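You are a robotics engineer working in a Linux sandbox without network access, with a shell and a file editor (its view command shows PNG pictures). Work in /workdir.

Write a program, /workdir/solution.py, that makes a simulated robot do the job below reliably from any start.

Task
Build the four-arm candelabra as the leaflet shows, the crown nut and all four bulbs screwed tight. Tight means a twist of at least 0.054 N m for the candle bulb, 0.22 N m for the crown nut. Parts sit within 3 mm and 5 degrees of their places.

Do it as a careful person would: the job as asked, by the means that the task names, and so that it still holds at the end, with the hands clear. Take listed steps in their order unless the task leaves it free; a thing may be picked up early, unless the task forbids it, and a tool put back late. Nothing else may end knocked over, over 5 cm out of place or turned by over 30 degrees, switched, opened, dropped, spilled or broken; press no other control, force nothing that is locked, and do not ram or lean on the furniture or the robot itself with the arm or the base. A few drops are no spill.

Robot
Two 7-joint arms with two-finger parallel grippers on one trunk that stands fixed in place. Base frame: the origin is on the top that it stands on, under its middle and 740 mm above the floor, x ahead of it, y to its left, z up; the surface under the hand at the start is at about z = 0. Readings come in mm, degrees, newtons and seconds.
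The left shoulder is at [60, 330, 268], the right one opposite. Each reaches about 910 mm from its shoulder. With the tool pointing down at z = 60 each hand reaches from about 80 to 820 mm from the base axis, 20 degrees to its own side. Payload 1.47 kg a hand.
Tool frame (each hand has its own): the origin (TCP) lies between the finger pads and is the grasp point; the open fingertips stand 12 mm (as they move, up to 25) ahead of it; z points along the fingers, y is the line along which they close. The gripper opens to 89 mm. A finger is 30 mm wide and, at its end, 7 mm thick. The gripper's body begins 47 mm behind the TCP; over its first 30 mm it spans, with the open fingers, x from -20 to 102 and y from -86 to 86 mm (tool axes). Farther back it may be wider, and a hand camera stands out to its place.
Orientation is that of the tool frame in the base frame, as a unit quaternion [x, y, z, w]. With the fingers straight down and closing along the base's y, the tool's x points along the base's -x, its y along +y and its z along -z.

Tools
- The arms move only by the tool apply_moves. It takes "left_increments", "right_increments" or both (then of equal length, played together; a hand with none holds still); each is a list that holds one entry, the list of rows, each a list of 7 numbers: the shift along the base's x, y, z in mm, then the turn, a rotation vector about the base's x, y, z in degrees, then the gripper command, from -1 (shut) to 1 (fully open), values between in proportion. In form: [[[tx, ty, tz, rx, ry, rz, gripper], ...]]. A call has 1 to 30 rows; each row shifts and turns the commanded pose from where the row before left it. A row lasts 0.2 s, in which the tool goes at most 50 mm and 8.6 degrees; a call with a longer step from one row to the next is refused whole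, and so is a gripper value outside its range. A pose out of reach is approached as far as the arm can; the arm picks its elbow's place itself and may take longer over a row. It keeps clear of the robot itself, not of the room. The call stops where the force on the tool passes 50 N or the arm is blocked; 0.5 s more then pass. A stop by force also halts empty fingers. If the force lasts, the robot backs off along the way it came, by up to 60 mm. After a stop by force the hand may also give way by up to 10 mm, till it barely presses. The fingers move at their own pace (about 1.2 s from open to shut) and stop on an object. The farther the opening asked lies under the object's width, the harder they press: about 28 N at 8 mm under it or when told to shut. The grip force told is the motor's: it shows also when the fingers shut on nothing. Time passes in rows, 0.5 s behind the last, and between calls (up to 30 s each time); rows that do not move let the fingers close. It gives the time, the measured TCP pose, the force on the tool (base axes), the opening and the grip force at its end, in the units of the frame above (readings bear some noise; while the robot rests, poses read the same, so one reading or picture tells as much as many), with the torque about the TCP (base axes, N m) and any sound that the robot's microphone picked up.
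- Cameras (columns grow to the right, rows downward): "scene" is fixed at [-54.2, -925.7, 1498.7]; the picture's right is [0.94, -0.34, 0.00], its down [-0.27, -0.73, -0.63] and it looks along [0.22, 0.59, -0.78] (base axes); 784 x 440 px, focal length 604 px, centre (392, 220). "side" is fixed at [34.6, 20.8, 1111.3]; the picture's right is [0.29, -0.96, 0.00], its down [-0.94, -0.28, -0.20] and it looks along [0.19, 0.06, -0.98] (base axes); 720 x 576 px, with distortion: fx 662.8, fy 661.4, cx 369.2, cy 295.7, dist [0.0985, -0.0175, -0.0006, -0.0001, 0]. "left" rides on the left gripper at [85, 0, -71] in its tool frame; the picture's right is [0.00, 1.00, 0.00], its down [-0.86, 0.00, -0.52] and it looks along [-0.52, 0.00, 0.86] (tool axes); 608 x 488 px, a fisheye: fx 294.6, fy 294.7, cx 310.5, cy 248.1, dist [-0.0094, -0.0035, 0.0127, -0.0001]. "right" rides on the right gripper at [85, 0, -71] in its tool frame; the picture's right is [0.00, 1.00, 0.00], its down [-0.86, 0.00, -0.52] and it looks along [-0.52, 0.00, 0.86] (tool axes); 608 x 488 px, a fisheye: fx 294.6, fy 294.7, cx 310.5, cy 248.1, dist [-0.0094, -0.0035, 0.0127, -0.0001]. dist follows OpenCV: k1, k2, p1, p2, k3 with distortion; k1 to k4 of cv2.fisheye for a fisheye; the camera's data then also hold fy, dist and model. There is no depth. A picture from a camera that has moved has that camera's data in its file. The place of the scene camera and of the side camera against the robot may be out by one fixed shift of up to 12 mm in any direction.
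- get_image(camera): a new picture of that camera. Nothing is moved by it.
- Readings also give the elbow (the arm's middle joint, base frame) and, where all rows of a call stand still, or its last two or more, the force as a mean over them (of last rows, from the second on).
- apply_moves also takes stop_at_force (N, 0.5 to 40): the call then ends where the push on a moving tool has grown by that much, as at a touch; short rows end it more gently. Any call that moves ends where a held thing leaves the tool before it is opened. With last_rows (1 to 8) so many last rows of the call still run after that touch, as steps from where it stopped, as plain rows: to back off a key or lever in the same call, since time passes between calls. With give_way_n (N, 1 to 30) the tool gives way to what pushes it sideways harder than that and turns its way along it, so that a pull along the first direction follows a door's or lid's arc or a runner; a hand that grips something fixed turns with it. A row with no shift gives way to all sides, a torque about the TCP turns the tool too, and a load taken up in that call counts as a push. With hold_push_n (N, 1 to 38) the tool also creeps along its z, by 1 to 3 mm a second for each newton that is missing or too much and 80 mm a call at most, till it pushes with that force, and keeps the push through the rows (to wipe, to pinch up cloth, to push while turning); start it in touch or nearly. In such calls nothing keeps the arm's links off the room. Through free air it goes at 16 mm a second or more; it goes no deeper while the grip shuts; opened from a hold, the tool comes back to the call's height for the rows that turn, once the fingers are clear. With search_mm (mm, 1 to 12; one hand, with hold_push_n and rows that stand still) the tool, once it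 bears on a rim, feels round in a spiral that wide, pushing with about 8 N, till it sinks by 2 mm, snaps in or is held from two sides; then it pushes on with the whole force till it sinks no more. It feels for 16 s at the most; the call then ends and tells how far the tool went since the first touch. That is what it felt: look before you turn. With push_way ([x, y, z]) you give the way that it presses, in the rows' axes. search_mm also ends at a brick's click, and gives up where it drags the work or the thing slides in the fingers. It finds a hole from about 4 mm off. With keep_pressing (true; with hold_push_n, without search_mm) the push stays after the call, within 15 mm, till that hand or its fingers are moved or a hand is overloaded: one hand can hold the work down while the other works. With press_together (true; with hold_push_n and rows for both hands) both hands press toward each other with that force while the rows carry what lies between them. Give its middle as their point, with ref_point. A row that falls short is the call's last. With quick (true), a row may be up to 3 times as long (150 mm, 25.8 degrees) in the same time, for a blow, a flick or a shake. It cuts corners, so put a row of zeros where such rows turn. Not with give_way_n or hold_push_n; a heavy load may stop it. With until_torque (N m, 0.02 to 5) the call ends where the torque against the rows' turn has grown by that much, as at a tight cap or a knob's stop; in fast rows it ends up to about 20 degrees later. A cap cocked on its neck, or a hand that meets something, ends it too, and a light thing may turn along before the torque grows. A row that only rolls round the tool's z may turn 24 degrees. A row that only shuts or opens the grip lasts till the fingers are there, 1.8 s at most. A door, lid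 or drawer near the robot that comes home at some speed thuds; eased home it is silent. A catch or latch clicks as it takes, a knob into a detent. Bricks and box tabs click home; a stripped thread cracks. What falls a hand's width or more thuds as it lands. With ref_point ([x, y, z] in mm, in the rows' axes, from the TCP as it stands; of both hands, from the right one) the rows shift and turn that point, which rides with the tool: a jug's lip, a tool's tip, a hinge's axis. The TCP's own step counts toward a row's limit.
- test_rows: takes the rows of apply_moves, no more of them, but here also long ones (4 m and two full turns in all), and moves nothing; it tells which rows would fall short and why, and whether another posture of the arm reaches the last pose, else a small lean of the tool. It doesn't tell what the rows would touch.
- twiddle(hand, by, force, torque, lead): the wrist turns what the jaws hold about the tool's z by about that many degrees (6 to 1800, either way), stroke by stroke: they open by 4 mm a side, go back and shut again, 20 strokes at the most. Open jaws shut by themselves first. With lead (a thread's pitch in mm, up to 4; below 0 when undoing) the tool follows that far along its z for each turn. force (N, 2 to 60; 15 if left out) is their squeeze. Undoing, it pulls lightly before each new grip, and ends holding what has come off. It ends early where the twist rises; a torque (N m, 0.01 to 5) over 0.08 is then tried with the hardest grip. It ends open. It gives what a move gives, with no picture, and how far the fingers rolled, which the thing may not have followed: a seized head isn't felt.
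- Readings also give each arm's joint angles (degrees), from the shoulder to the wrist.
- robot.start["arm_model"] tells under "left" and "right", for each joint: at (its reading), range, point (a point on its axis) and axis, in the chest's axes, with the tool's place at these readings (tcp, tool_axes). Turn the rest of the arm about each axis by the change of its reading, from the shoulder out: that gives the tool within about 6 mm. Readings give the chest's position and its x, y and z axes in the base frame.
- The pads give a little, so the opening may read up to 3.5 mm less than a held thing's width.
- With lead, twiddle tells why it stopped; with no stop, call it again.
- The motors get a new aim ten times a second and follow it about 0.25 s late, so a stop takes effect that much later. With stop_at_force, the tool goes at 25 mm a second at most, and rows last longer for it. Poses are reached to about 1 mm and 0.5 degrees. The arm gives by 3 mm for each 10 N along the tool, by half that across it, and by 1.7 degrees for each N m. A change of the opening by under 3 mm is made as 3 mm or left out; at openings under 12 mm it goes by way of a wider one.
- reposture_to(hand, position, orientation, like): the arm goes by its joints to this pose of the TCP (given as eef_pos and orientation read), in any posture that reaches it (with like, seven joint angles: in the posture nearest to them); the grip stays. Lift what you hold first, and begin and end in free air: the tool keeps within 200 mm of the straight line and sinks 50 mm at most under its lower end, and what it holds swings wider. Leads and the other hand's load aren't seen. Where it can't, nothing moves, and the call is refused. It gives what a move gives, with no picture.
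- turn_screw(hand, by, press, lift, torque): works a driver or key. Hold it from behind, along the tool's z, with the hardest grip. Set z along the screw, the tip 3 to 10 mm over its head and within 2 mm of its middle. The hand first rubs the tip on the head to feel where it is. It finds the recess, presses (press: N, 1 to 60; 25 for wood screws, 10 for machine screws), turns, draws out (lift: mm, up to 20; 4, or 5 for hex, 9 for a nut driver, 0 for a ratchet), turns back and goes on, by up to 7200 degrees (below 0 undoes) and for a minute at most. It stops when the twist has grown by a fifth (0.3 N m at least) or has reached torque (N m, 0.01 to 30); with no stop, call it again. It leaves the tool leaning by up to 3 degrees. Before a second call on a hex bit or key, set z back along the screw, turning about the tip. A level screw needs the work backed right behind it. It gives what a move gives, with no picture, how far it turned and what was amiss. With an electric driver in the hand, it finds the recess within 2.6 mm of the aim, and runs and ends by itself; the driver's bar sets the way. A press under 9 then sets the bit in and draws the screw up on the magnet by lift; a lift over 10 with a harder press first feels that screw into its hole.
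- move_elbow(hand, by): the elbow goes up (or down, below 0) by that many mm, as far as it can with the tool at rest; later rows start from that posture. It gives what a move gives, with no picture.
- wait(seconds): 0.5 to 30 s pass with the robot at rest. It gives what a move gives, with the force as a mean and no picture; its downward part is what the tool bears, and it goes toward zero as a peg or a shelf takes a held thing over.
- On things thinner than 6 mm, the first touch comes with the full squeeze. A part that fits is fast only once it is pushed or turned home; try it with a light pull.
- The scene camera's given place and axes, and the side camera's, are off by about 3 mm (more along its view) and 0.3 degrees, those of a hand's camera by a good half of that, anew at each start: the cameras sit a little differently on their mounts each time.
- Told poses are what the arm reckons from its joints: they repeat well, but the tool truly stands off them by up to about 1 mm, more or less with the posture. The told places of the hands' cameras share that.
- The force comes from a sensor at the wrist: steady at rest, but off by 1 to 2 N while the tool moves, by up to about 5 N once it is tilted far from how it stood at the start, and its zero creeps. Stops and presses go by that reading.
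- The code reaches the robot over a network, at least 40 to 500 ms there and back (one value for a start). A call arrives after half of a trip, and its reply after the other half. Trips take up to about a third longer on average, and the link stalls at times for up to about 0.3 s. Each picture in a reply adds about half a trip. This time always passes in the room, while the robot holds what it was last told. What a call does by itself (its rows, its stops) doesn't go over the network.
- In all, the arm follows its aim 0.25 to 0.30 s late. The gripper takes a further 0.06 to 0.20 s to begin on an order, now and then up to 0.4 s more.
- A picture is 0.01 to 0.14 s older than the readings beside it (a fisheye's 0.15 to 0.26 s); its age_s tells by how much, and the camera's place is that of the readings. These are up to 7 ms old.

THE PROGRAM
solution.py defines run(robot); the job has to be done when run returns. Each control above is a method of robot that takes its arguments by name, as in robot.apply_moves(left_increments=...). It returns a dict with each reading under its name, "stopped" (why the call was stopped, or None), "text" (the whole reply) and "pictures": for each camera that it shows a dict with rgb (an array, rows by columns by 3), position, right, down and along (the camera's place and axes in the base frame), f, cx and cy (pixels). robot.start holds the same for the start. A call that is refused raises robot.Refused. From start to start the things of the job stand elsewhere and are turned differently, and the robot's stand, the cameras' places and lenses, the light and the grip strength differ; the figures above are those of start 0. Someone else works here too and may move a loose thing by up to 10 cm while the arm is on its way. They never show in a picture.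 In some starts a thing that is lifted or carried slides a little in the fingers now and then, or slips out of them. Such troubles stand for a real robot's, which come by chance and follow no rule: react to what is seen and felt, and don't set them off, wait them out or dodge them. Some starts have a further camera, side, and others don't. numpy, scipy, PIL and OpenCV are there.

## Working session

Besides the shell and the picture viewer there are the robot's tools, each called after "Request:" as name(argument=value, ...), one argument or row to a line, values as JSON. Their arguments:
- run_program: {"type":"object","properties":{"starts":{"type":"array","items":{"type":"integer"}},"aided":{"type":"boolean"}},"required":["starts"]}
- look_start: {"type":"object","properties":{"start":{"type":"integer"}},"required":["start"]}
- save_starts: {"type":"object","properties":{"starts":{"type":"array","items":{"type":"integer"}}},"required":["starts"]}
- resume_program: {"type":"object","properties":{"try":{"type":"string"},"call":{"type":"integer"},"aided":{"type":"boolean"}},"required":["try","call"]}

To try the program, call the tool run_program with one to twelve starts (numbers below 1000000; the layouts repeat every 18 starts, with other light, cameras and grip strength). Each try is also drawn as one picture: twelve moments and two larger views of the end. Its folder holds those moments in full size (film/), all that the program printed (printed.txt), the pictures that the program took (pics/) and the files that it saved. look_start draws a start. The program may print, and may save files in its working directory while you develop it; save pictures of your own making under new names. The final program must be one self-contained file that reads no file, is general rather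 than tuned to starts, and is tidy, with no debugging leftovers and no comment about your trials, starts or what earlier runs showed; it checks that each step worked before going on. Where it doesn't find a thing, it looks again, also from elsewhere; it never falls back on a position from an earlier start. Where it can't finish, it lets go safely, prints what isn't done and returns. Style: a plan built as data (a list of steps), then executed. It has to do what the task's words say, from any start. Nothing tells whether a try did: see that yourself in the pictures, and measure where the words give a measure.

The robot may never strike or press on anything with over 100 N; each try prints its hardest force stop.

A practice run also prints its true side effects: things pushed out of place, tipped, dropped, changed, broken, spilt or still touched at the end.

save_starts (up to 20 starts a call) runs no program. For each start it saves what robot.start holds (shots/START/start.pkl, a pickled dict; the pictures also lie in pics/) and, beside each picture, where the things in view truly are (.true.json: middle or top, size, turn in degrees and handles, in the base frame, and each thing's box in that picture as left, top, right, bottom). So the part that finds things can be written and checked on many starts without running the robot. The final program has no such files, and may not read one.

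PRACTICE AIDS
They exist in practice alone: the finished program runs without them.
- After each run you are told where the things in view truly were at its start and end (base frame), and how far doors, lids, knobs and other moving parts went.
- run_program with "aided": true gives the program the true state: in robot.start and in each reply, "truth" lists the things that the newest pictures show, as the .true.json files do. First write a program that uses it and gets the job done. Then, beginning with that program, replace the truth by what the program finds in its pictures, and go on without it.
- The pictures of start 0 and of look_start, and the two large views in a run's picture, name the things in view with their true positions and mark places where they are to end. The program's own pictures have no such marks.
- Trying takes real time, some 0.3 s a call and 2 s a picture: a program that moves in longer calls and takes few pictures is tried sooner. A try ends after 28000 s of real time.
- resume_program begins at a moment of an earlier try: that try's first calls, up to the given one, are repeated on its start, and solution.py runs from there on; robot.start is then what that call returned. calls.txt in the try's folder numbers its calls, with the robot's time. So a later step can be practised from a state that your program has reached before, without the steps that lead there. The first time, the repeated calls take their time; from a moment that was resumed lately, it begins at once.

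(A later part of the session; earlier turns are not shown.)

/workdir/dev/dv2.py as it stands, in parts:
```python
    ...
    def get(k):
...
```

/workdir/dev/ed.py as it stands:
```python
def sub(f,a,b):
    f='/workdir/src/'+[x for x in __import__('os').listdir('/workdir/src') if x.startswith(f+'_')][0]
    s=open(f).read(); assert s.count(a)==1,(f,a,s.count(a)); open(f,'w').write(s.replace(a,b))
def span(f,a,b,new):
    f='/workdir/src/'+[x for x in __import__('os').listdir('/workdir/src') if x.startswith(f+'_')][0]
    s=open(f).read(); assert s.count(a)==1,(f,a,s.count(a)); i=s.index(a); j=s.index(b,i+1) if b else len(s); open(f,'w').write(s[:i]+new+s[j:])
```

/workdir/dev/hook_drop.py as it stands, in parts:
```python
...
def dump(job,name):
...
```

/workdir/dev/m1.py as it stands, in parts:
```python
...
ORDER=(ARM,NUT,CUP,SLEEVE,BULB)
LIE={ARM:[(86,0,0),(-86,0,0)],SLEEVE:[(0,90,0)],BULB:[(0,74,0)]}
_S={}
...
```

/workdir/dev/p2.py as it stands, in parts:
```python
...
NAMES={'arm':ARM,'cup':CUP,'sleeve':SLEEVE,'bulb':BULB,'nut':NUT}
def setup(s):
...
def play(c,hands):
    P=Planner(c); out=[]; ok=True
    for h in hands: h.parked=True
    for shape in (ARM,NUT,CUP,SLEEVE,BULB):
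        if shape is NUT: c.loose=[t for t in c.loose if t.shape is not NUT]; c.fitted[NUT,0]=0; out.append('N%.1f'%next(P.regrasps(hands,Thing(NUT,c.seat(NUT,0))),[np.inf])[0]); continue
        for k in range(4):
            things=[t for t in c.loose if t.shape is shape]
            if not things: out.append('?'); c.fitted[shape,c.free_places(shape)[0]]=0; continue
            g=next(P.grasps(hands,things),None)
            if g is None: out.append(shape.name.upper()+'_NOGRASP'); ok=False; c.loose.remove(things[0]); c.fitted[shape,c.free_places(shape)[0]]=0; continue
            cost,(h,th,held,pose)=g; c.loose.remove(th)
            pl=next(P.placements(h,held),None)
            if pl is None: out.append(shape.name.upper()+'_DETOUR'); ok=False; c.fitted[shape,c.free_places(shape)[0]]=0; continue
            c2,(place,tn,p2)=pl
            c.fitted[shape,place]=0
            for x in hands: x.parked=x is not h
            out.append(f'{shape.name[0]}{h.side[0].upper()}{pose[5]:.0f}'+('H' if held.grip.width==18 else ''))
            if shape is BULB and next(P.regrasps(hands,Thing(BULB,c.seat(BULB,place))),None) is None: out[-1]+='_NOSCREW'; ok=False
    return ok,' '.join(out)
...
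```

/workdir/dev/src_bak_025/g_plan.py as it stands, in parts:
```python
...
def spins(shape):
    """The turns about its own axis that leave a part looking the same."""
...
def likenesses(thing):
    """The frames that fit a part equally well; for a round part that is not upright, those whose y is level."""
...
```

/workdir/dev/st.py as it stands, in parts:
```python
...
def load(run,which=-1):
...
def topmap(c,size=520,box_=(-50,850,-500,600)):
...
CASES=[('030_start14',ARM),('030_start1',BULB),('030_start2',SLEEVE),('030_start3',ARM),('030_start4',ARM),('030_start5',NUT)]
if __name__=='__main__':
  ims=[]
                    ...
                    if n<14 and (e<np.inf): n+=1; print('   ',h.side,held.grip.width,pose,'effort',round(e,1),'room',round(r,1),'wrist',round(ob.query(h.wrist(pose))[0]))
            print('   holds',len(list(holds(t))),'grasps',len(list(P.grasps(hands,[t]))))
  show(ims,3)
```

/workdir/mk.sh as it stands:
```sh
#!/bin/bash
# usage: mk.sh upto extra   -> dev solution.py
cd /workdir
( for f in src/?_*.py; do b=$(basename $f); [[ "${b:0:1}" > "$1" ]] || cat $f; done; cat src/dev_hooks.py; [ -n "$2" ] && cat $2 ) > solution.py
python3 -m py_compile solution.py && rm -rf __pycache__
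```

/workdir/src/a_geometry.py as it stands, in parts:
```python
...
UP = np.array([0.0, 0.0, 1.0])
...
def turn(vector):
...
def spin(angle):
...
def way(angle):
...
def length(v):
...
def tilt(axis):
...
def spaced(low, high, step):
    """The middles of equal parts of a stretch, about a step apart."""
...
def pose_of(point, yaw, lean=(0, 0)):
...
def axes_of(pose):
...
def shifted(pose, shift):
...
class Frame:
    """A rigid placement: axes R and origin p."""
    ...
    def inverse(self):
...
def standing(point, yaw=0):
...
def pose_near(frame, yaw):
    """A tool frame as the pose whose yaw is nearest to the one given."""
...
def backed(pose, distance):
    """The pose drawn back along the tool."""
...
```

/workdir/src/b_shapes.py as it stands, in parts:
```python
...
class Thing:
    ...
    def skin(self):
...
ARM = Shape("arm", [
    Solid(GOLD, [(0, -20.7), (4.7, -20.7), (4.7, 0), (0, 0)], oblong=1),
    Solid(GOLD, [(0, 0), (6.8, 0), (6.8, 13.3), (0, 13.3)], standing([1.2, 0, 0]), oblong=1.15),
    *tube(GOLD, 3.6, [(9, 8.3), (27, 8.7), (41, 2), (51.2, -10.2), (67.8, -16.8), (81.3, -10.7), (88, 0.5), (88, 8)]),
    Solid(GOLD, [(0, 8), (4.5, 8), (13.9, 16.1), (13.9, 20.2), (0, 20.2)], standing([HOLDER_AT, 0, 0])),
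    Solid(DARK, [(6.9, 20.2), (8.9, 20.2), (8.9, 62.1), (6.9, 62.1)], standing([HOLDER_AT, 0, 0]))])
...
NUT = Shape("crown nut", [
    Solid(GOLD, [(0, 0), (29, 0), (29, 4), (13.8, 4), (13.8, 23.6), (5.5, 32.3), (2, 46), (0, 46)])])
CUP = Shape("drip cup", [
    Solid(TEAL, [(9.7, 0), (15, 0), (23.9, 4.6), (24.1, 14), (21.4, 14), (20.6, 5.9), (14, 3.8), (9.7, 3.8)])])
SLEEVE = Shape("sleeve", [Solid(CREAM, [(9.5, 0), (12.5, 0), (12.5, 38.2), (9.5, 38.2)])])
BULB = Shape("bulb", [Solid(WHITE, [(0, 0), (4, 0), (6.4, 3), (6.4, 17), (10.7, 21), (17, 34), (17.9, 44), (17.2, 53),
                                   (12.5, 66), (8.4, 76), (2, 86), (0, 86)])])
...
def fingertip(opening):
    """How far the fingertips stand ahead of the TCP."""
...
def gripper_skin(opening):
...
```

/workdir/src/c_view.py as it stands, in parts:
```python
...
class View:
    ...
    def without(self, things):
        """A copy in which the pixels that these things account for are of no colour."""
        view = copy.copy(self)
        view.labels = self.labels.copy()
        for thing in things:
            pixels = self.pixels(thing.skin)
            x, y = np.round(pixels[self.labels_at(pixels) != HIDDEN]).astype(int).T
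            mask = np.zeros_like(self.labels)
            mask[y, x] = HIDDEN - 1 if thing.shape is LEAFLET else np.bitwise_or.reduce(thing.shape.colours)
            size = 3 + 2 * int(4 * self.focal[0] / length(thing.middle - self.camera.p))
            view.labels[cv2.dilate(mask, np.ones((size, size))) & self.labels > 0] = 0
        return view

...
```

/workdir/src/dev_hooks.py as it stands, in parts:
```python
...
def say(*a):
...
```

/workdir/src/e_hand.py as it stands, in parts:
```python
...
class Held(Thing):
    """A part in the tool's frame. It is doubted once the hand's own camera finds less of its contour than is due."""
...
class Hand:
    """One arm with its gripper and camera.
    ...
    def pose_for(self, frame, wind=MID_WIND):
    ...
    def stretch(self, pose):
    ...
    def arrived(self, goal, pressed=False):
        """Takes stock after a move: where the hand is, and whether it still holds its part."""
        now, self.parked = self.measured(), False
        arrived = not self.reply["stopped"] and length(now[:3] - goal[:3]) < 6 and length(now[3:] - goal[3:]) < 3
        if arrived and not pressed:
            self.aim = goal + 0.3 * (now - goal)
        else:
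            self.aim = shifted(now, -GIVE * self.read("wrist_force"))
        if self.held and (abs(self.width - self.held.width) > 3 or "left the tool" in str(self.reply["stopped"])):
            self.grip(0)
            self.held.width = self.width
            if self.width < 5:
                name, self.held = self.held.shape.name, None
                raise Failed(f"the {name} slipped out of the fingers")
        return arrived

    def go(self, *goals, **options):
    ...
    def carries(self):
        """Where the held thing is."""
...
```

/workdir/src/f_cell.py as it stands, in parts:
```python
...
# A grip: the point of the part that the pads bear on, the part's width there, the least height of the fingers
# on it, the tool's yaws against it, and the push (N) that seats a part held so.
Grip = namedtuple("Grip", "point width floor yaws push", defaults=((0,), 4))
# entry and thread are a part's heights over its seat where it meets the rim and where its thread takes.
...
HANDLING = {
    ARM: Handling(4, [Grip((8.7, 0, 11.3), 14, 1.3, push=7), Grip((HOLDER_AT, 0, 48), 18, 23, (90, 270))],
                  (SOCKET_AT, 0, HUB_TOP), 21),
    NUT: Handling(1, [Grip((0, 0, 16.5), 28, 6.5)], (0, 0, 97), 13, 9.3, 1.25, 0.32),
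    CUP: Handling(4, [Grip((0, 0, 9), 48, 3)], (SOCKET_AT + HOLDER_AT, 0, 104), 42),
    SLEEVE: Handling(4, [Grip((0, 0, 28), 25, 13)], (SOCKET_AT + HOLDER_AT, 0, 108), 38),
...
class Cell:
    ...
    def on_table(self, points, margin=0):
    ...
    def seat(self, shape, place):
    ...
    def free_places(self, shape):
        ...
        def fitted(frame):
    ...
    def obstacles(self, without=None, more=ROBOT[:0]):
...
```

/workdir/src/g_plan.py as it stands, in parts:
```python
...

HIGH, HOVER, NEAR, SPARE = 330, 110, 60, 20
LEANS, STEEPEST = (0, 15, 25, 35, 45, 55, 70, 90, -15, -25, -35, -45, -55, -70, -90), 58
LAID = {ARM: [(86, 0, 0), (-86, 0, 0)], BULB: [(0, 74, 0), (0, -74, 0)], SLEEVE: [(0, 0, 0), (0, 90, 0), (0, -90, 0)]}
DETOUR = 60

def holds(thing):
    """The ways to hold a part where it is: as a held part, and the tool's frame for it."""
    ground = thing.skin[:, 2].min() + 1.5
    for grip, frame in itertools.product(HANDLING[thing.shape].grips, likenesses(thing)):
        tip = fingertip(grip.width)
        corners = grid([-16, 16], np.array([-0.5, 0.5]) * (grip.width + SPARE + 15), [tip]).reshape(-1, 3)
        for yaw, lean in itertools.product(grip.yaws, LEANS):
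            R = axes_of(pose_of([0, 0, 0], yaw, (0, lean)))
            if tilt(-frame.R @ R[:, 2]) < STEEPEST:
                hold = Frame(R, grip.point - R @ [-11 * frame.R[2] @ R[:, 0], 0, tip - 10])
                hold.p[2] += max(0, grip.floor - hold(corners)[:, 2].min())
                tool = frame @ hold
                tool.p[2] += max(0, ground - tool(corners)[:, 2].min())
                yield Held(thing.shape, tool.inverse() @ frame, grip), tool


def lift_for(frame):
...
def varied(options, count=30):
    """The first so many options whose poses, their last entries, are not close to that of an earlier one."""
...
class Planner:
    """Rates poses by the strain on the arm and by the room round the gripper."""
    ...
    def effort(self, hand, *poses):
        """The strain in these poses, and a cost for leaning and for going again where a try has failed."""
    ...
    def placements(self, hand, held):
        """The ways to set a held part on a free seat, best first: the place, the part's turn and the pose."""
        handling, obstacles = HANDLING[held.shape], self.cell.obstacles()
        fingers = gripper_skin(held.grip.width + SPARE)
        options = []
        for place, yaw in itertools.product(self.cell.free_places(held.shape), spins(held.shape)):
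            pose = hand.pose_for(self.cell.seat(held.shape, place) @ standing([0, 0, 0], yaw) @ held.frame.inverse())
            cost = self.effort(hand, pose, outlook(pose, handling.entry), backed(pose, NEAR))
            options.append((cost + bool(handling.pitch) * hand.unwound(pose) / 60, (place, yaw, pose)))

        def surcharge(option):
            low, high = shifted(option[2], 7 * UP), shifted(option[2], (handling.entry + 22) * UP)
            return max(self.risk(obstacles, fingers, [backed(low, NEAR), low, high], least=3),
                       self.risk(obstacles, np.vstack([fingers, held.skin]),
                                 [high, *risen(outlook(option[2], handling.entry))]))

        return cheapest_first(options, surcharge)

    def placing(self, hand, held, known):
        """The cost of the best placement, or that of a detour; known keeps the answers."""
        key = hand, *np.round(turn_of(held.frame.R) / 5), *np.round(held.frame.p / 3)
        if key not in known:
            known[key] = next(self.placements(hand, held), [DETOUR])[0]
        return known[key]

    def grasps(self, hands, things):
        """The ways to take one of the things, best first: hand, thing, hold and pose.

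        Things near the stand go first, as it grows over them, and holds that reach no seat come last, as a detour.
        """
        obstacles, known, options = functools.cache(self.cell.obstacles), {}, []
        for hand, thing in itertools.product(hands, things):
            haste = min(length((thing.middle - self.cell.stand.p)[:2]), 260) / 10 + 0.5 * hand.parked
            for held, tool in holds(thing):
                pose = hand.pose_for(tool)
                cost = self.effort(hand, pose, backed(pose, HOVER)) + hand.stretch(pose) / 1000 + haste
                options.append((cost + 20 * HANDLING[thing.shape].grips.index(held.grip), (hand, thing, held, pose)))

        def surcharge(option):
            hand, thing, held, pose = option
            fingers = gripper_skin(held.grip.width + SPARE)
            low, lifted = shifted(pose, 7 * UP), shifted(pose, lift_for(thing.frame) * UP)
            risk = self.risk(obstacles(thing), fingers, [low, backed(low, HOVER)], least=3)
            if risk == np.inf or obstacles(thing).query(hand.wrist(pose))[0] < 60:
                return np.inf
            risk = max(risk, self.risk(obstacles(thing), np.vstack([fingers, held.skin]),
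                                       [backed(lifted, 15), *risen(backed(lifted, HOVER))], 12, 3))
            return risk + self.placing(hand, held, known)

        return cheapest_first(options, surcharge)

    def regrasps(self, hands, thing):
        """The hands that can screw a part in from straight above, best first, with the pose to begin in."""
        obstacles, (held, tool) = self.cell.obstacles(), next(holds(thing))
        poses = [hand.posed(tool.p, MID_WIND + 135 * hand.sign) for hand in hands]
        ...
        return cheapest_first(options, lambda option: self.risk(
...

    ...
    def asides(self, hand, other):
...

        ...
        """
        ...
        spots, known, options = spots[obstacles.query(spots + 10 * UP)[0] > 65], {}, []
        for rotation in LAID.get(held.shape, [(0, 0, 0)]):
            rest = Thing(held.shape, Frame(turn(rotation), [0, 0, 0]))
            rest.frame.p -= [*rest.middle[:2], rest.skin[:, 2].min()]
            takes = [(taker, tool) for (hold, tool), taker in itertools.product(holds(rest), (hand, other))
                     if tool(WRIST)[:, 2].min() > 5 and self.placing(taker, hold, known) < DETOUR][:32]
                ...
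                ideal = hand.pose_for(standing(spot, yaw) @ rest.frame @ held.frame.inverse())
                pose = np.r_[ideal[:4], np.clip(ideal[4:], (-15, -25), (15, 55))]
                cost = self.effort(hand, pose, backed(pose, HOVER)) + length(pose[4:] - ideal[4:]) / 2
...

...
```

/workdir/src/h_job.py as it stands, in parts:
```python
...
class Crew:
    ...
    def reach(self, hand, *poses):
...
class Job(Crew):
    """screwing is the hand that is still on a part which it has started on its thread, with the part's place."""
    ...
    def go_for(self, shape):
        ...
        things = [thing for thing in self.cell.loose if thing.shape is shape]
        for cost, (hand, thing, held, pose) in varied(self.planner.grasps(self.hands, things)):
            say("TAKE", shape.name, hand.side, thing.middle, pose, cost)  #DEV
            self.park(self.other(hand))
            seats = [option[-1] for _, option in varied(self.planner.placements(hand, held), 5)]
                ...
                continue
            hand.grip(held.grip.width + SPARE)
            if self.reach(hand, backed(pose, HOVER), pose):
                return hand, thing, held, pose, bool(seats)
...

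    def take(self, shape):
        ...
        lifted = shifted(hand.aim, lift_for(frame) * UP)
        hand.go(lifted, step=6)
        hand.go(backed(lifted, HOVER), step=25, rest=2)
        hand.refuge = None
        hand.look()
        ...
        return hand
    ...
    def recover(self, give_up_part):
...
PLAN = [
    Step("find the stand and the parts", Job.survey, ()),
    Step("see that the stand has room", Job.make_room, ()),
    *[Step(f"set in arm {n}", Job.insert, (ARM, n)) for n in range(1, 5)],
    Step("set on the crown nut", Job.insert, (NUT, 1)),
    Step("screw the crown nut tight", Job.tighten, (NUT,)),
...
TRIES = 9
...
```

```bash
cd /workdir/dev; python3 - <<'E'
from ed import *
sub('f','''# on it, the tool's yaws against it, and the push (N) that seats a part held so.
Grip = namedtuple("Grip", "point width floor yaws push", defaults=((0,), 4))''',
'''# on it, the tool's yaws against it, the push (N) that seats a part held so, and the fingers' play going in.
SPARE = 20
Grip = namedtuple("Grip", "point width floor yaws push spare", defaults=(0, (0,), 4, SPARE))''')
sub('g','HIGH, HOVER, NEAR, SPARE = 330, 110, 60, 20','HIGH, HOVER, NEAR = 330, 110, 60')
sub('g','''LAID = {ARM: [(86, 0, 0), (-86, 0, 0)], BULB: [(0, 74, 0), (0, -74, 0)], SLEEVE: [(0, 0, 0), (0, 90, 0), (0, -90, 0)]}
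''','''LOW_LEANS = (-15, -25), (15, 55)
LAID = {ARM: [(86, 0, 0), (-86, 0, 0)], NUT: [(0, 0, 0)], CUP: [(0, 0, 0)], BULB: [(0, 74, 0), (0, -74, 0)],
        SLEEVE: [(0, 0, 0), (0, 90, 0), (0, -90, 0)]}
''')
sub('g','''"""The ways to hold a part where it is: as a held part, and the tool's frame for it."""''','''"""The proper ways to hold a part where it is: a cost, the part as held, and the tool's frame for it."""''')
sub('g','''    for grip, frame in itertools.product(HANDLING[thing.shape].grips, likenesses(thing)):''','''    for (rank, grip), frame in itertools.product(enumerate(HANDLING[thing.shape].grips), likenesses(thing)):''')
sub('g','''                yield Held(thing.shape, tool.inverse() @ frame, grip), tool

''','''                yield 20 * rank, Held(thing.shape, tool.inverse() @ frame, grip), tool


def bites(points):
    """Where pads that end at the origin would clamp the points, given in the tool's axes: a cost, middle and width."""
    margins = np.minimum(15 - abs(points[:, 0]), -points[:, 2])
    order = np.flatnonzero(margins > -2.5)
    order = order[np.argsort(points[order, 1])]
    for piece in np.split(order, 1 + np.flatnonzero(np.diff(points[order, 1]) > 25)):
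        firm = points[piece[margins[piece] > 2.5]]
        if len(firm) > 8 and firm[:, 2].min() > -42:
            low, high = points[piece[[0, -1]], 1]
            wedge = max(firm[0, 1] - low, high - firm[-1, 1])
            a, b = firm[firm[:, 1] < firm[0, 1] + 1.5].mean(0), firm[firm[:, 1] > firm[-1, 1] - 1.5].mean(0)
            if wedge < 2.2 and 6 < high - low < 70 and (skew := length((a - b)[::2]) / (high - low)) < 0.4:
                yield 3 * wedge + 10 * skew, (a + b) / 2, high - low


def pinches(thing):
    """Like holds, but anywhere on the part and with little play; these only serve to lay it aside."""
    shape, frame = thing.shape, likenesses(thing)[0]
    points = frame(shape.edges[:, 0])
    for yaw, lean in itertools.product(frame.yaw + np.arange(0, 360, 15), (0, 25, 45, 55, -25, -45)):
        R, along = axes_of(pose_of([0, 0, 0], yaw, (0, lean))), points @ way(yaw)
        needed = [pose_near(Frame(turn(rest) @ frame.R.T @ R, UP), 0)[4:] for rest in LAID[shape]]
        unrest = min(length(lean - np.clip(lean, *LOW_LEANS)) for lean in needed)
        heights = np.arange(points[:, 2].min() + 1.5 + 16 * abs(R[2, 0]), points[:, 2].max() - 4, 6)
        for distance, height in itertools.product(spaced(along.min() - 12, along.max() + 12, 6), heights):
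            tips = Frame(R, distance * way(yaw) + height * UP)
            for cost, middle, width in bites(tips.inverse()(points)):
                tool = tips @ standing([0, middle[1], -fingertip(width)])
                grip = Grip(frame.inverse()(tips(middle)), width, push=0, spare=10)
                cost += length(grip.point - shape.skin.mean(0)) / 8 + unrest / 4
                yield cost, Held(shape, tool.inverse() @ frame, grip), tool

''')
sub('g','''        options = []
        for place, yaw in itertools.product(self.cell.free_places(held.shape), spins(held.shape)):''','''        options = []
        for place, yaw in itertools.product(self.cell.free_places(held.shape), spins(held.shape) if held.grip.push else ()):''')
sub('g','''        key = hand, *np.round(turn_of''','''        key = hand, held.grip.push, *np.round(turn_of''')
sub('g','def grasps(self, hands, things):','def grasps(self, hands, things, ways):')
sub('g','''        for hand, thing in itertools.product(hands, things):
            haste = min(length((thing.middle - self.cell.stand.p)[:2]), 260) / 10 + 0.5 * hand.parked
            for held, tool in holds(thing):
                pose = hand.pose_for(tool)
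                cost = self.effort(hand, pose, backed(pose, HOVER)) + hand.stretch(pose) / 1000 + haste
                options.append((cost + 20 * HANDLING[thing.shape].grips.index(held.grip), (hand, thing, held, pose)))
''','''        for thing in things:
            haste = min(length((thing.middle - self.cell.stand.p)[:2]), 260) / 10
            for (cost, held, tool), hand in itertools.product(ways(thing), hands):
                pose = hand.pose_for(tool)
                cost += self.effort(hand, pose, backed(pose, HOVER)) + hand.stretch(pose) / 1000 + 0.5 * hand.parked
                options.append((cost + haste, (hand, thing, held, pose)))
''')
sub('g','''            fingers = gripper_skin(held.grip.width + SPARE)
            low, lifted''','''            fingers = gripper_skin(round(held.grip.width + held.grip.spare))
            low, lifted''')
sub('g','''obstacles, (held, tool) = self.cell.obstacles(), next(holds(thing))''','''obstacles, (_, held, tool) = self.cell.obstacles(), next(holds(thing))''')
sub('g','for rotation in LAID.get(held.shape, [(0, 0, 0)]):','for rotation in LAID[held.shape]:')
sub('g','for (hold, tool), taker in','for (_, hold, tool), taker in')
sub('g','np.clip(ideal[4:], (-15, -25), (15, 55))','np.clip(ideal[4:], *LOW_LEANS)')
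E
grep -n "fingers = gripper_skin(held.grip.width + SPARE)" ../src/g_plan.py; sed -i 's/P.grasps(hands,things)/P.grasps(hands,things,holds)/' p2.py; sed -i 's/P.grasps(hands,\[t\]))/P.grasps(hands,[t],holds))/' st.py
cat > st2.py <<'E'
from st import *
for run,shape in CASES:
    c,hands=load(run); P=Planner(c)
    for t in c.loose:
        if t.shape is shape:
            t0=time.time(); n=len(list(pinches(t))); t1=time.time()
            G=list(varied(P.grasps(hands,[t],pinches),5)); print(run,t.shape.name,n,'%.1fs %.1fs'%(t1-t0,time.time()-t1))
            for cost,(h,_,held,pose) in G: print('    ',round(cost,1),h.side,pose,held.grip.point,round(held.grip.width,1))
E
python3 st2.py
```

```text
117:        fingers = gripper_skin(held.grip.width + SPARE)
030_start14 arm 1145 0.9s 13.4s
     87.2 left [601.89 202.55  31.14 317.87   0.     0.  ] [72.97  0.21  0.66] 37.5
     89.8 left [535.61 236.85  25.2  167.87   0.     0.  ] [ 2.1   2.46 -3.7 ] 36.4
     90.2 left [538.61 239.63  31.23 137.87   0.     0.  ] [-0.59  5.02 -3.68] 36.0
     91.0 left [549.78 248.44  26.11 242.87   0.     0.  ] [  0.05   2.94 -16.47] 10.2
     91.0 left [549.78 248.44  26.11  62.87   0.     0.  ] [  0.05   2.94 -16.47] 10.2
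030_start1 bulb 1307 0.9s 10.3s
     93.3 right [ 371.11 -326.51   43.19 -102.21    0.      0.  ] [ 5.76  0.   43.88] 35.8
     93.3 right [ 371.11 -326.51   43.19 -282.21    0.      0.  ] [ 5.76  0.   43.88] 35.8
     95.5 right [ 376.3  -302.57   43.25 -102.21    0.      0.  ] [ 4.19  0.   32.19] 34.7
     95.5 right [ 376.3  -302.57   43.25 -282.21    0.      0.  ] [ 4.19  0.   32.19] 34.7
     97.1 right [ 371.59 -324.33   47.74 -102.21   -0.     25.  ] [ 7.84  0.   43.45] 35.6
030_start2 sleeve 4098 0.7s 19.4s
     90.9 right [ 172.41 -336.37   30.3  -180.15   -0.    -25.  ] [ 3.98  0.   20.19] 25.1
     91.4 right [ 169.84 -346.09   30.3  -210.15    0.    -25.  ] [ 2.9  -1.64 19.78] 25.1
     92.2 right [ 169.89 -326.64   30.3  -150.15   -0.    -25.  ] [ 2.9   1.64 19.78] 25.1
     92.4 right [ 165.84 -339.83   42.3  -195.15   -0.    -25.  ] [ 0.66 -0.2  31.78] 25.1
     92.8 right [ 171.81 -331.38   48.3  -165.15    0.    -25.  ] [ 2.87  0.71 35.89] 25.1
030_start3 arm 1238 0.9s 14.7s
     88.7 left [319.19 217.43  35.81 280.14  -0.     0.  ] [74.6   0.07  4.19] 63.7
     89.4 right [319.19 217.43  35.81 -79.86  -0.     0.  ] [74.6   0.07  4.19] 63.7
     90.7 left [263.8  270.06  41.11 130.14   0.    -0.  ] [88.03  0.43 61.67] 18.0
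     90.9 left [263.8  270.06  41.11 310.14   0.     0.  ] [88.03  0.43 61.67] 18.0
     91.5 left [317.85 225.5   40.67 280.14  -0.   -25.  ] [74.23  0.98  4.73] 64.1
030_start4 arm 2525 1.7s 51.2s
     95.2 left [308.76 230.63  39.96 249.61   0.     0.  ] [73.98  1.92  4.76] 63.4
     95.2 left [308.76 230.63  39.96  69.61   0.     0.  ] [73.98  1.92  4.76] 63.4
     96.4 left [379.8  244.9   68.08 174.61   0.    -0.  ] [-1.42  0.43 -3.59] 36.9
     96.6 right [ 308.76  230.63   39.96 -110.39    0.      0.  ] [73.98  1.92  4.76] 63.4
     97.3 left [395.39 245.88  68.16 189.61   0.     0.  ] [-4.03  0.95 -3.59] 35.5
030_start5 crown nut 1201 1.5s 26.0s
     96.9 right [ 270.26 -202.09   38.71  -43.31    0.    -25.  ] [ 4. -0.  2.] 58.0
     98.4 right [ 279.96 -211.28   38.81  -58.31    0.    -25.  ] [0.93 0.05 1.45] 57.4
     98.8 right [ 274.84 -208.45   39.25  -28.31    0.    -45.  ] [ 1.92 -0.2   1.52] 57.4
     99.6 right [ 272.12 -203.85   33.87  -43.31    0.      0.  ] [2.27 0.   2.33] 58.0
     101.2 right [ 281.31 -213.51   39.98  -58.31    0.      0.  ] [2.17 0.28 1.79] 57.4
```

```bash
cd /workdir/dev; python3 - <<'E'
from ed import *
sub('g','key = hand, held.grip.push, *np.round(turn_of','key = hand, *np.round(turn_of')
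sub('g','''            low, lifted = shifted(pose, 7 * UP), shifted(pose, lift_for(thing.frame) * UP)
''','''            low, lifted = shifted(pose, 7 * (ways is holds) * UP), shifted(pose, lift_for(thing.frame) * UP)
''')
sub('g','''            return risk + self.placing(hand, held, known)''','''            return risk + self.placing(hand, held, known) if ways is holds else risk''')
E
python3 st2.py
cat > m7.py <<'E'
from m1 import *
from st import topmap
LIE.update({CUP:[(0,0,0),(0,0,0),(180,0,0)],NUT:[(0,0,0),(0,122,0)]}); LIE[SLEEVE]=[(0,90,0),(0,90,0),(0,0,0)]; LIE[BULB]=[(0,74,0),(0,108,0)]
def scene2(s,shape,rng):
    """dropped anywhere on the way; pushed out of whatever it would lie in"""
    if s not in _S: _S[s]=setup(s)
    c0,hands=_S[s]; c=copy.copy(c0); c.loose=list(c0.loose); c.fitted={}
    for sh in ORDER:
        n=HANDLING[sh].count if sh is not shape else rng.integers(0,HANDLING[sh].count)
        for p in rng.permutation(HANDLING[sh].count)[:n]: c.fitted[sh,int(p)]=0
        mine=[t for t in c.loose if t.shape is sh]
        for t in mine[:n+(sh is shape)]: c.loose.remove(t)
        if sh is shape: origin=mine[min(n,len(mine)-1)].middle if mine else c.stand.p+[0,-150,0]; break
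    ob=c.obstacles(); seat=c.seat(shape,c.free_places(shape)[0]).p
    while True:
        spot=(origin+np.clip(rng.uniform(-.1,1.3),0,1)*(seat-origin)+rng.normal(0,45,3))*[1,1,0]
        R=spin(rng.uniform(0,360))@turn(LIE[shape][rng.integers(len(LIE[shape]))]); out=way(rng.uniform(0,360))
        for d in range(0,90,2):
            t=Thing(shape,Frame(R,spot+d*out-R@shape.middle)); t.frame.p[2]-=t.skin[:,2].min()
            if c.on_table(t.middle,60) and ob.query(t.skin)[0].min()>2.5 and length((t.skin-c.stand.p)[:,:2]).min()>55 and all(abs(f.frame.inverse()(t.middle)[:2]/f.shape.skin.max(0)[:2]).max()>1 for f in c.furniture.values()): break
        else: continue
        break
    c.loose.append(t)
    for h in hands: h.parked=True; h.held=None
    return c,hands,t
def first(c,hands,t):
    P=Planner(c); g=next(P.grasps(hands,[t],holds),None)
    if g: return 'D' if g[0]<DETOUR+20 else 'h'
    g=next(P.grasps(hands,[t],pinches),None)
    return 'p' if g else 'N'
if __name__=='__main__':
  ims=[]
  for name in sys.argv[1].split(','):
    shape=NAMES[name]; rng=np.random.default_rng(1); res=collections.Counter(); t0=time.time()
    for k in range(int(sys.argv[2])):
        c,hands,t=scene2(k%18,shape,rng); m=t.middle.round(); near=c.obstacles(t).query(t.skin)[0].min()
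        r=first(c,hands,t); res[r]+=1
        if r=='N':
            print(k,r,m,round(near),round(length((m-c.stand.p)[:2])),round(tilt(t.frame.axis)),flush=True)
            im=topmap(c,260,(m[0]-180,m[0]+180,m[1]-180,m[1]+180)); cv2.circle(im,(130,130),40,(0,0,255)); cv2.putText(im,f'{name} {k}',(2,14),0,.5,(0,0,255)); ims.append(im)
    print(shape.name,dict(res),'%.0fs'%(time.time()-t0),flush=True)
  pickle.dump(ims,open(f'/tmp/ims_{sys.argv[1]}.pkl','wb'))
E
(timeout 550 python3 m7.py arm,cup 36 > /tmp/a.txt 2>&1 &) ; timeout 500 python3 m7.py bulb,sleeve 36; cat /tmp/a.txt
```

```text
030_start14 arm 1145 1.0s 3.6s
     27.2 left [601.89 202.55  31.14 317.87   0.     0.  ] [72.97  0.21  0.66] 37.5
     29.9 left [535.61 236.88  31.2  167.87   0.     0.  ] [ 1.93  4.8  -3.67] 36.4
     31.1 left [538.61 239.63  31.23 137.87   0.     0.  ] [-0.59  5.02 -3.68] 36.0
     31.1 left [549.78 248.44  26.11 242.87   0.     0.  ] [  0.05   2.94 -16.47] 10.2
     31.1 left [549.78 248.44  26.11  62.87   0.     0.  ] [  0.05   2.94 -16.47] 10.2
030_start1 bulb 1307 0.9s 5.5s
030_start2 sleeve 4098 0.8s 4.3s
     30.9 right [ 172.41 -336.37   30.3  -180.15   -0.    -25.  ] [ 3.98  0.   20.19] 25.1
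     31.4 right [ 169.84 -346.09   30.3  -210.15    0.    -25.  ] [ 2.9  -1.64 19.78] 25.1
     32.3 right [ 169.89 -326.64   30.3  -150.15   -0.    -25.  ] [ 2.9   1.64 19.78] 25.1
     32.4 right [ 165.84 -339.83   42.3  -195.15   -0.    -25.  ] [ 0.66 -0.2  31.78] 25.1
     32.8 right [ 171.81 -331.38   48.3  -165.15    0.    -25.  ] [ 2.87  0.71 35.89] 25.1
030_start3 arm 1238 1.0s 4.1s
     30.3 left [319.19 217.43  35.81 280.14  -0.     0.  ] [74.6   0.07  4.19] 63.7
     31.0 right [319.19 217.43  35.81 -79.86  -0.     0.  ] [74.6   0.07  4.19] 63.7
     31.8 left [263.8  270.06  41.11 130.14   0.    -0.  ] [88.03  0.43 61.67] 18.0
     32.0 left [263.8  270.06  41.11 310.14   0.     0.  ] [88.03  0.43 61.67] 18.0
     33.0 left [317.85 225.5   40.67 280.14  -0.   -25.  ] [74.23  0.98  4.73] 64.1
030_start4 arm 2525 1.7s 7.6s
     35.2 left [308.76 230.63  39.96 249.61   0.     0.  ] [73.98  1.92  4.76] 63.4
     35.2 left [308.76 230.63  39.96  69.61   0.     0.  ] [73.98  1.92  4.76] 63.4
     36.7 right [ 308.76  230.63   39.96 -110.39    0.      0.  ] [73.98  1.92  4.76] 63.4
     38.1 left [379.8  244.9   68.08 174.61   0.    -0.  ] [-1.42  0.43 -3.59] 36.9
     38.2 left [309.81 232.57  44.93  69.61   0.    25.  ] [73.78  3.91  3.94] 63.2
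030_start5 crown nut 1201 1.5s 4.5s
     37.0 right [ 274.71 -206.29   32.71  -43.31    0.    -25.  ] [ 0.48 -0.    2.  ] 58.0
     38.9 right [ 274.84 -208.45   39.25  -28.31    0.    -45.  ] [ 1.92 -0.2   1.52] 57.4
     39.6 right [ 272.12 -203.85   33.87  -43.31    0.      0.  ] [2.27 0.   2.33] 58.0
     41.5 right [ 281.29 -213.53   27.98  -58.31    0.      0.  ] [-0.07 -0.02  1.97] 57.4
     41.5 right [ 273.45 -200.93   44.81  -58.31    0.    -25.  ] [6.93 0.89 1.85] 57.4
Traceback (most recent call last):
  File "/workdir/dev/m7.py", line 36, in <module>
    c,hands,t=scene2(k%18,shape,rng); m=t.middle.round(); near=c.obstacles(t).query(t.skin)[0].min()
              ~~~~~~^^^^^^^^^^^^^^^^
  File "/workdir/dev/m7.py", line 6, in scene2
    if s not in _S: _S[s]=setup(s)
                ^^
NameError: name '_S' is not definedTraceback (most recent call last):
  File "/workdir/dev/m7.py", line 36, in <module>
    c,hands,t=scene2(k%18,shape,rng); m=t.middle.round(); near=c.obstacles(t).query(t.skin)[0].min()
              ~~~~~~^^^^^^^^^^^^^^^^
  File "/workdir/dev/m7.py", line 6, in scene2
    if s not in _S: _S[s]=setup(s)
                ^^
NameError: name '_S' is not defined
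```

```bash
cd /workdir/dev; sed -i 's/^from st import topmap/from st import topmap\n_S={}/' m7.py
(timeout 550 python3 m7.py arm,cup 36 > /tmp/a.txt 2>&1 &) ; timeout 500 python3 m7.py bulb,sleeve 36; sleep 20; cat /tmp/a.txt
```

```text
12 N [374. -81.  19.] 9 99 74
20 N [346. -77.  19.] 12 105 74
bulb {'p': 19, 'h': 3, 'D': 12, 'N': 2} 202s
22 N [199.  75.  13.] 3 87 90
sleeve {'h': 4, 'p': 5, 'D': 26, 'N': 1} 136s
31 N [312.  75.  14.] 3 77 86
arm {'p': 17, 'D': 7, 'h': 11, 'N': 1} 182s
7 N [337. 131.   7.] 3 129 0
10 N [290. 125.   7.] 8 104 180
drip cup {'D': 30, 'p': 4, 'N': 2} 46s
```

```bash
cd /workdir/dev; python3 - <<'E'
from ed import *
sub('h','''        for cost, (hand, thing, held, pose) in varied(self.planner.grasps(self.hands, things)):
            say("TAKE", shape.name, hand.side, thing.middle, pose, cost)  #DEV
''','''        grasps = (varied(self.planner.grasps(self.hands, things, ways)) for ways in (holds, pinches))
        for cost, (hand, thing, held, pose) in itertools.chain.from_iterable(grasps):
            say("TAKE", shape.name, hand.side, thing.middle, pose, cost, "" if held.grip.push else held.grip)  #DEV
''')
sub('h','''            hand.grip(held.grip.width + SPARE)
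            if self.reach(hand, backed(pose, HOVER), pose):''','''            hand.grip(held.grip.width + held.grip.spare)
            if self.reach(hand, backed(pose, HOVER), pose):''')
sub('e','if self.width < 5:','if self.width < 3:')
E
grep -n "width" ../src/h_job.py | head -30; cat ../runs/030_start6/printed.txt | tail -5; grep -v "^   \. \|# pic" ../runs/030_start6/log.txt | awk '/PUTASIDE/{f=1} f{print} /STEP set on the crown/{exit}' | cut -c1-200
```

```text
53:                hand.grip(max(hand.opening, hand.width + SPARE))
147:    def close_on(self, hand, pose, width):
154:        if abs(hand.width + 0.5 - width) > 3.5:
168:            hand.grip(held.grip.width + held.grip.spare)
186:        self.close_on(hand, pose, held.grip.width)
189:        held.frame, held.width = frame_of(hand.measured()).inverse() @ frame, hand.width
267:        opening, hand.held = hand.width + SPARE, None
324:        width = HANDLING[shape].grips[0].width
326:            hand.grip(width + SPARE)
333:        self.close_on(hand, pose, width)
352:        opening = handling.grips[0].width + SPARE
{'arm3': 'aside', 'bulb2': 'low'}
set in arm 3: put aside on purpose
set in bulb 2: dropped on purpose
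The candelabra is built.
PUTASIDE arm
FAILED set in arm 3 put aside on purpose
   TRACK 0.77 [-0.4  0.2  0. ] 0.3
   STAYED arm 0.09 0.15 [1.7 0.6 0.8]
   STAYED arm 0.11 0.29 [ 2.3 -0.1  0.8]
   TRACES arm [111   1   0]
   LOCATE arm 0.71 [153.1 568.9   8.8] 91.88 -2.68
SURVEY [('leaflet', array([580. , 130. , 134.7]), 0), ('arm rack', array([388., 332.,  23.]), -9), ('bulb rack', array([ 465., -228.,   14.]), 3), ('stand', array([357.5,  86.1,  54.4]), 23), ('arm', 
STEP set in arm 3 1
TAKE arm left [404.6 420.4  54.3] [443.  412.8  61.6 168.7  -0.1   2.8] 32.42
   MEASURE 0.73 [452.3 411.3  36. ] [ -3.5   0.3 168.9]
   MEASURE 0.7 [452.1 411.4  36. ] [ -3.    0.9 169.1]
   GAUGE 51 arm 0.65 [-0.2 -0.3  0. ] [ 0.  0. -0.]
SET arm 1 [345.9 112.3 109.9 113.3   0.5   0.5] 3.13
   GAUGE 52 arm 0.63 [-0.1  0.   0. ] [ 0. -0. -0.]
   TRACK 0.79 [ 0.3 -0.7  0. ] -0.02
   SIGHT 0.77 [-0.1  0.1  0. ]
   GAUGE 53 arm 0.68 [-0.1 -0.   0. ] [0.2 0.  0. ]
   SIGHT 0.75 [-0.1  0.5  0. ]
   TOUCH [-0.1  0.3 19.6]
   PRESSED [0.1 0.7 4.8]
   PRESSED [0.3 0.9 0.5]
   STAYED arm 0.7 0.72 [ 1.  -0.5 -0.7]
STEP set in arm 4 0
TAKE arm left [153.1 568.9  11.4] [172.5 617.1  30.8 113.5  -6.4  56.7] 57.06
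   MEASURE 0.65 [120.2 531.    7.8] [-88.4 -24.7  16.5]
   MEASURE 0.69 [120.4 530.8   7.7] [-87.6 -24.5  17. ]
   GAUGE 57 arm 0.72 [ 0.2 -0.1  0. ] [-0.1 -0.   0. ]
SET arm 3 [386.4 -20.8 138.4  23.3  -0.4 -34.9] 4.75
   GAUGE 58 arm 0.68 [ 0.3 -0.   0. ] [ 0.1  0.  -0. ]
   TRACK 0.73 [-0.7  1.4  0. ] -0.22
   SIGHT 0.82 [0.  0.1 0. ]
   GAUGE 59 arm 0.7 [0.1 0.  0. ] [ 0.1 -0.   0. ]
   SIGHT 0.76 [0.2 0.4 0. ]
   TOUCH [-0.1 -0.2 19.8]
   PRESSED [ 0.4 -0.3  9. ]
   PRESSED [ 0.9 -0.8  0.7]
   STAYED arm 0.62 0.75 [ 1.1 -0.3 -1.1]
STEP set on the crown nut 0
```

```bash
cd /workdir/dev; python3 - <<'E'
from ed import *
sub('h','''        hand.go(lifted, step=6)
        hand.go(backed(lifted, HOVER), step=25, rest=2)
''','''        hand.go(lifted, backed(lifted, HOVER), step=5, rest=2, stop_at_force=12)
''')
E
cat > hook_drop2.py <<'E'
_run=run; _take=Job.take; _arrived=Hand.arrived; _carry=carry_out; RG=np.random.default_rng(1); FUSE=[None]; DROPS={}; NOW=[None]
def dump(job,name):
    c=job.cell
    pickle.dump(dict(things=[(t.shape.name,t.frame.R,t.frame.p) for t in [*c.furniture.values(),*c.loose]],stand=(c.stand.R,c.stand.p),fitted={(s.name,p):v for (s,p),v in c.fitted.items()},shots=len(SHOTS)),open(name,'wb'))
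def take(job,shape):
    dump(job,'cell_%d.pkl'%len(SHOTS))
    FUSE[0]=DROPS.pop(NOW[0],None)
    return _take(job,shape)
def arrived(hand,goal,pressed=False):
    if hand.held and FUSE[0] is not None:
        FUSE[0]-=1
        if FUSE[0]<=0 or hand.refuge is not None and hand.aim[2]>120:
            FUSE[0]=None; say('DROPPED',hand.held.shape.name,hand.carries().p); hand.grip(hand.width+10); hand.grip(0)
    return _arrived(hand,goal,pressed)
def carry_out(job,step):
    NOW[0]=step.title; FUSE[0]=None
    if _carry(job,step): return True
    say('GAVE UP',step.title)
    if step.action is not Job.insert or step.arguments[0] is ARM: return False
    shape=step.arguments[0]; c=job.cell
    with contextlib.suppress(Failed): job.recover(True)
    for t in [t for t in c.loose if t.shape is shape][-1:]: c.loose.remove(t); c.furniture[step.title]=t
    key=shape,c.free_places(shape)[0]; c.fitted[key]=0; job.tight.add(key); return True
Job.take=take; Hand.arrived=arrived; TRIES=6
def run(robot):
    global RG
    e=np.array(robot.start['right_eef_pos']); RG=np.random.default_rng(int(abs(e[0])*10)+SEED)
    for name,n in WANT.items():
        titles=[s.title for s in PLAN if s.action is Job.insert and name in s.title]
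        for k in RG.permutation(len(titles))[:int(n+RG.uniform())]: DROPS[titles[k]]=int(RG.integers(1,8))
    print(DROPS); _run(robot)
E
cd ..; (echo "SEED=0; WANT={'arm':1,'nut':.5,'cup':1,'sleeve':1.3,'bulb':1.5}"; cat dev/hook_drop2.py) > /tmp/x8.py; ./mk.sh z /tmp/x8.py; python3 -c "import solution"; rm -rf log.txt __pycache__
```

```text
(no output)
```

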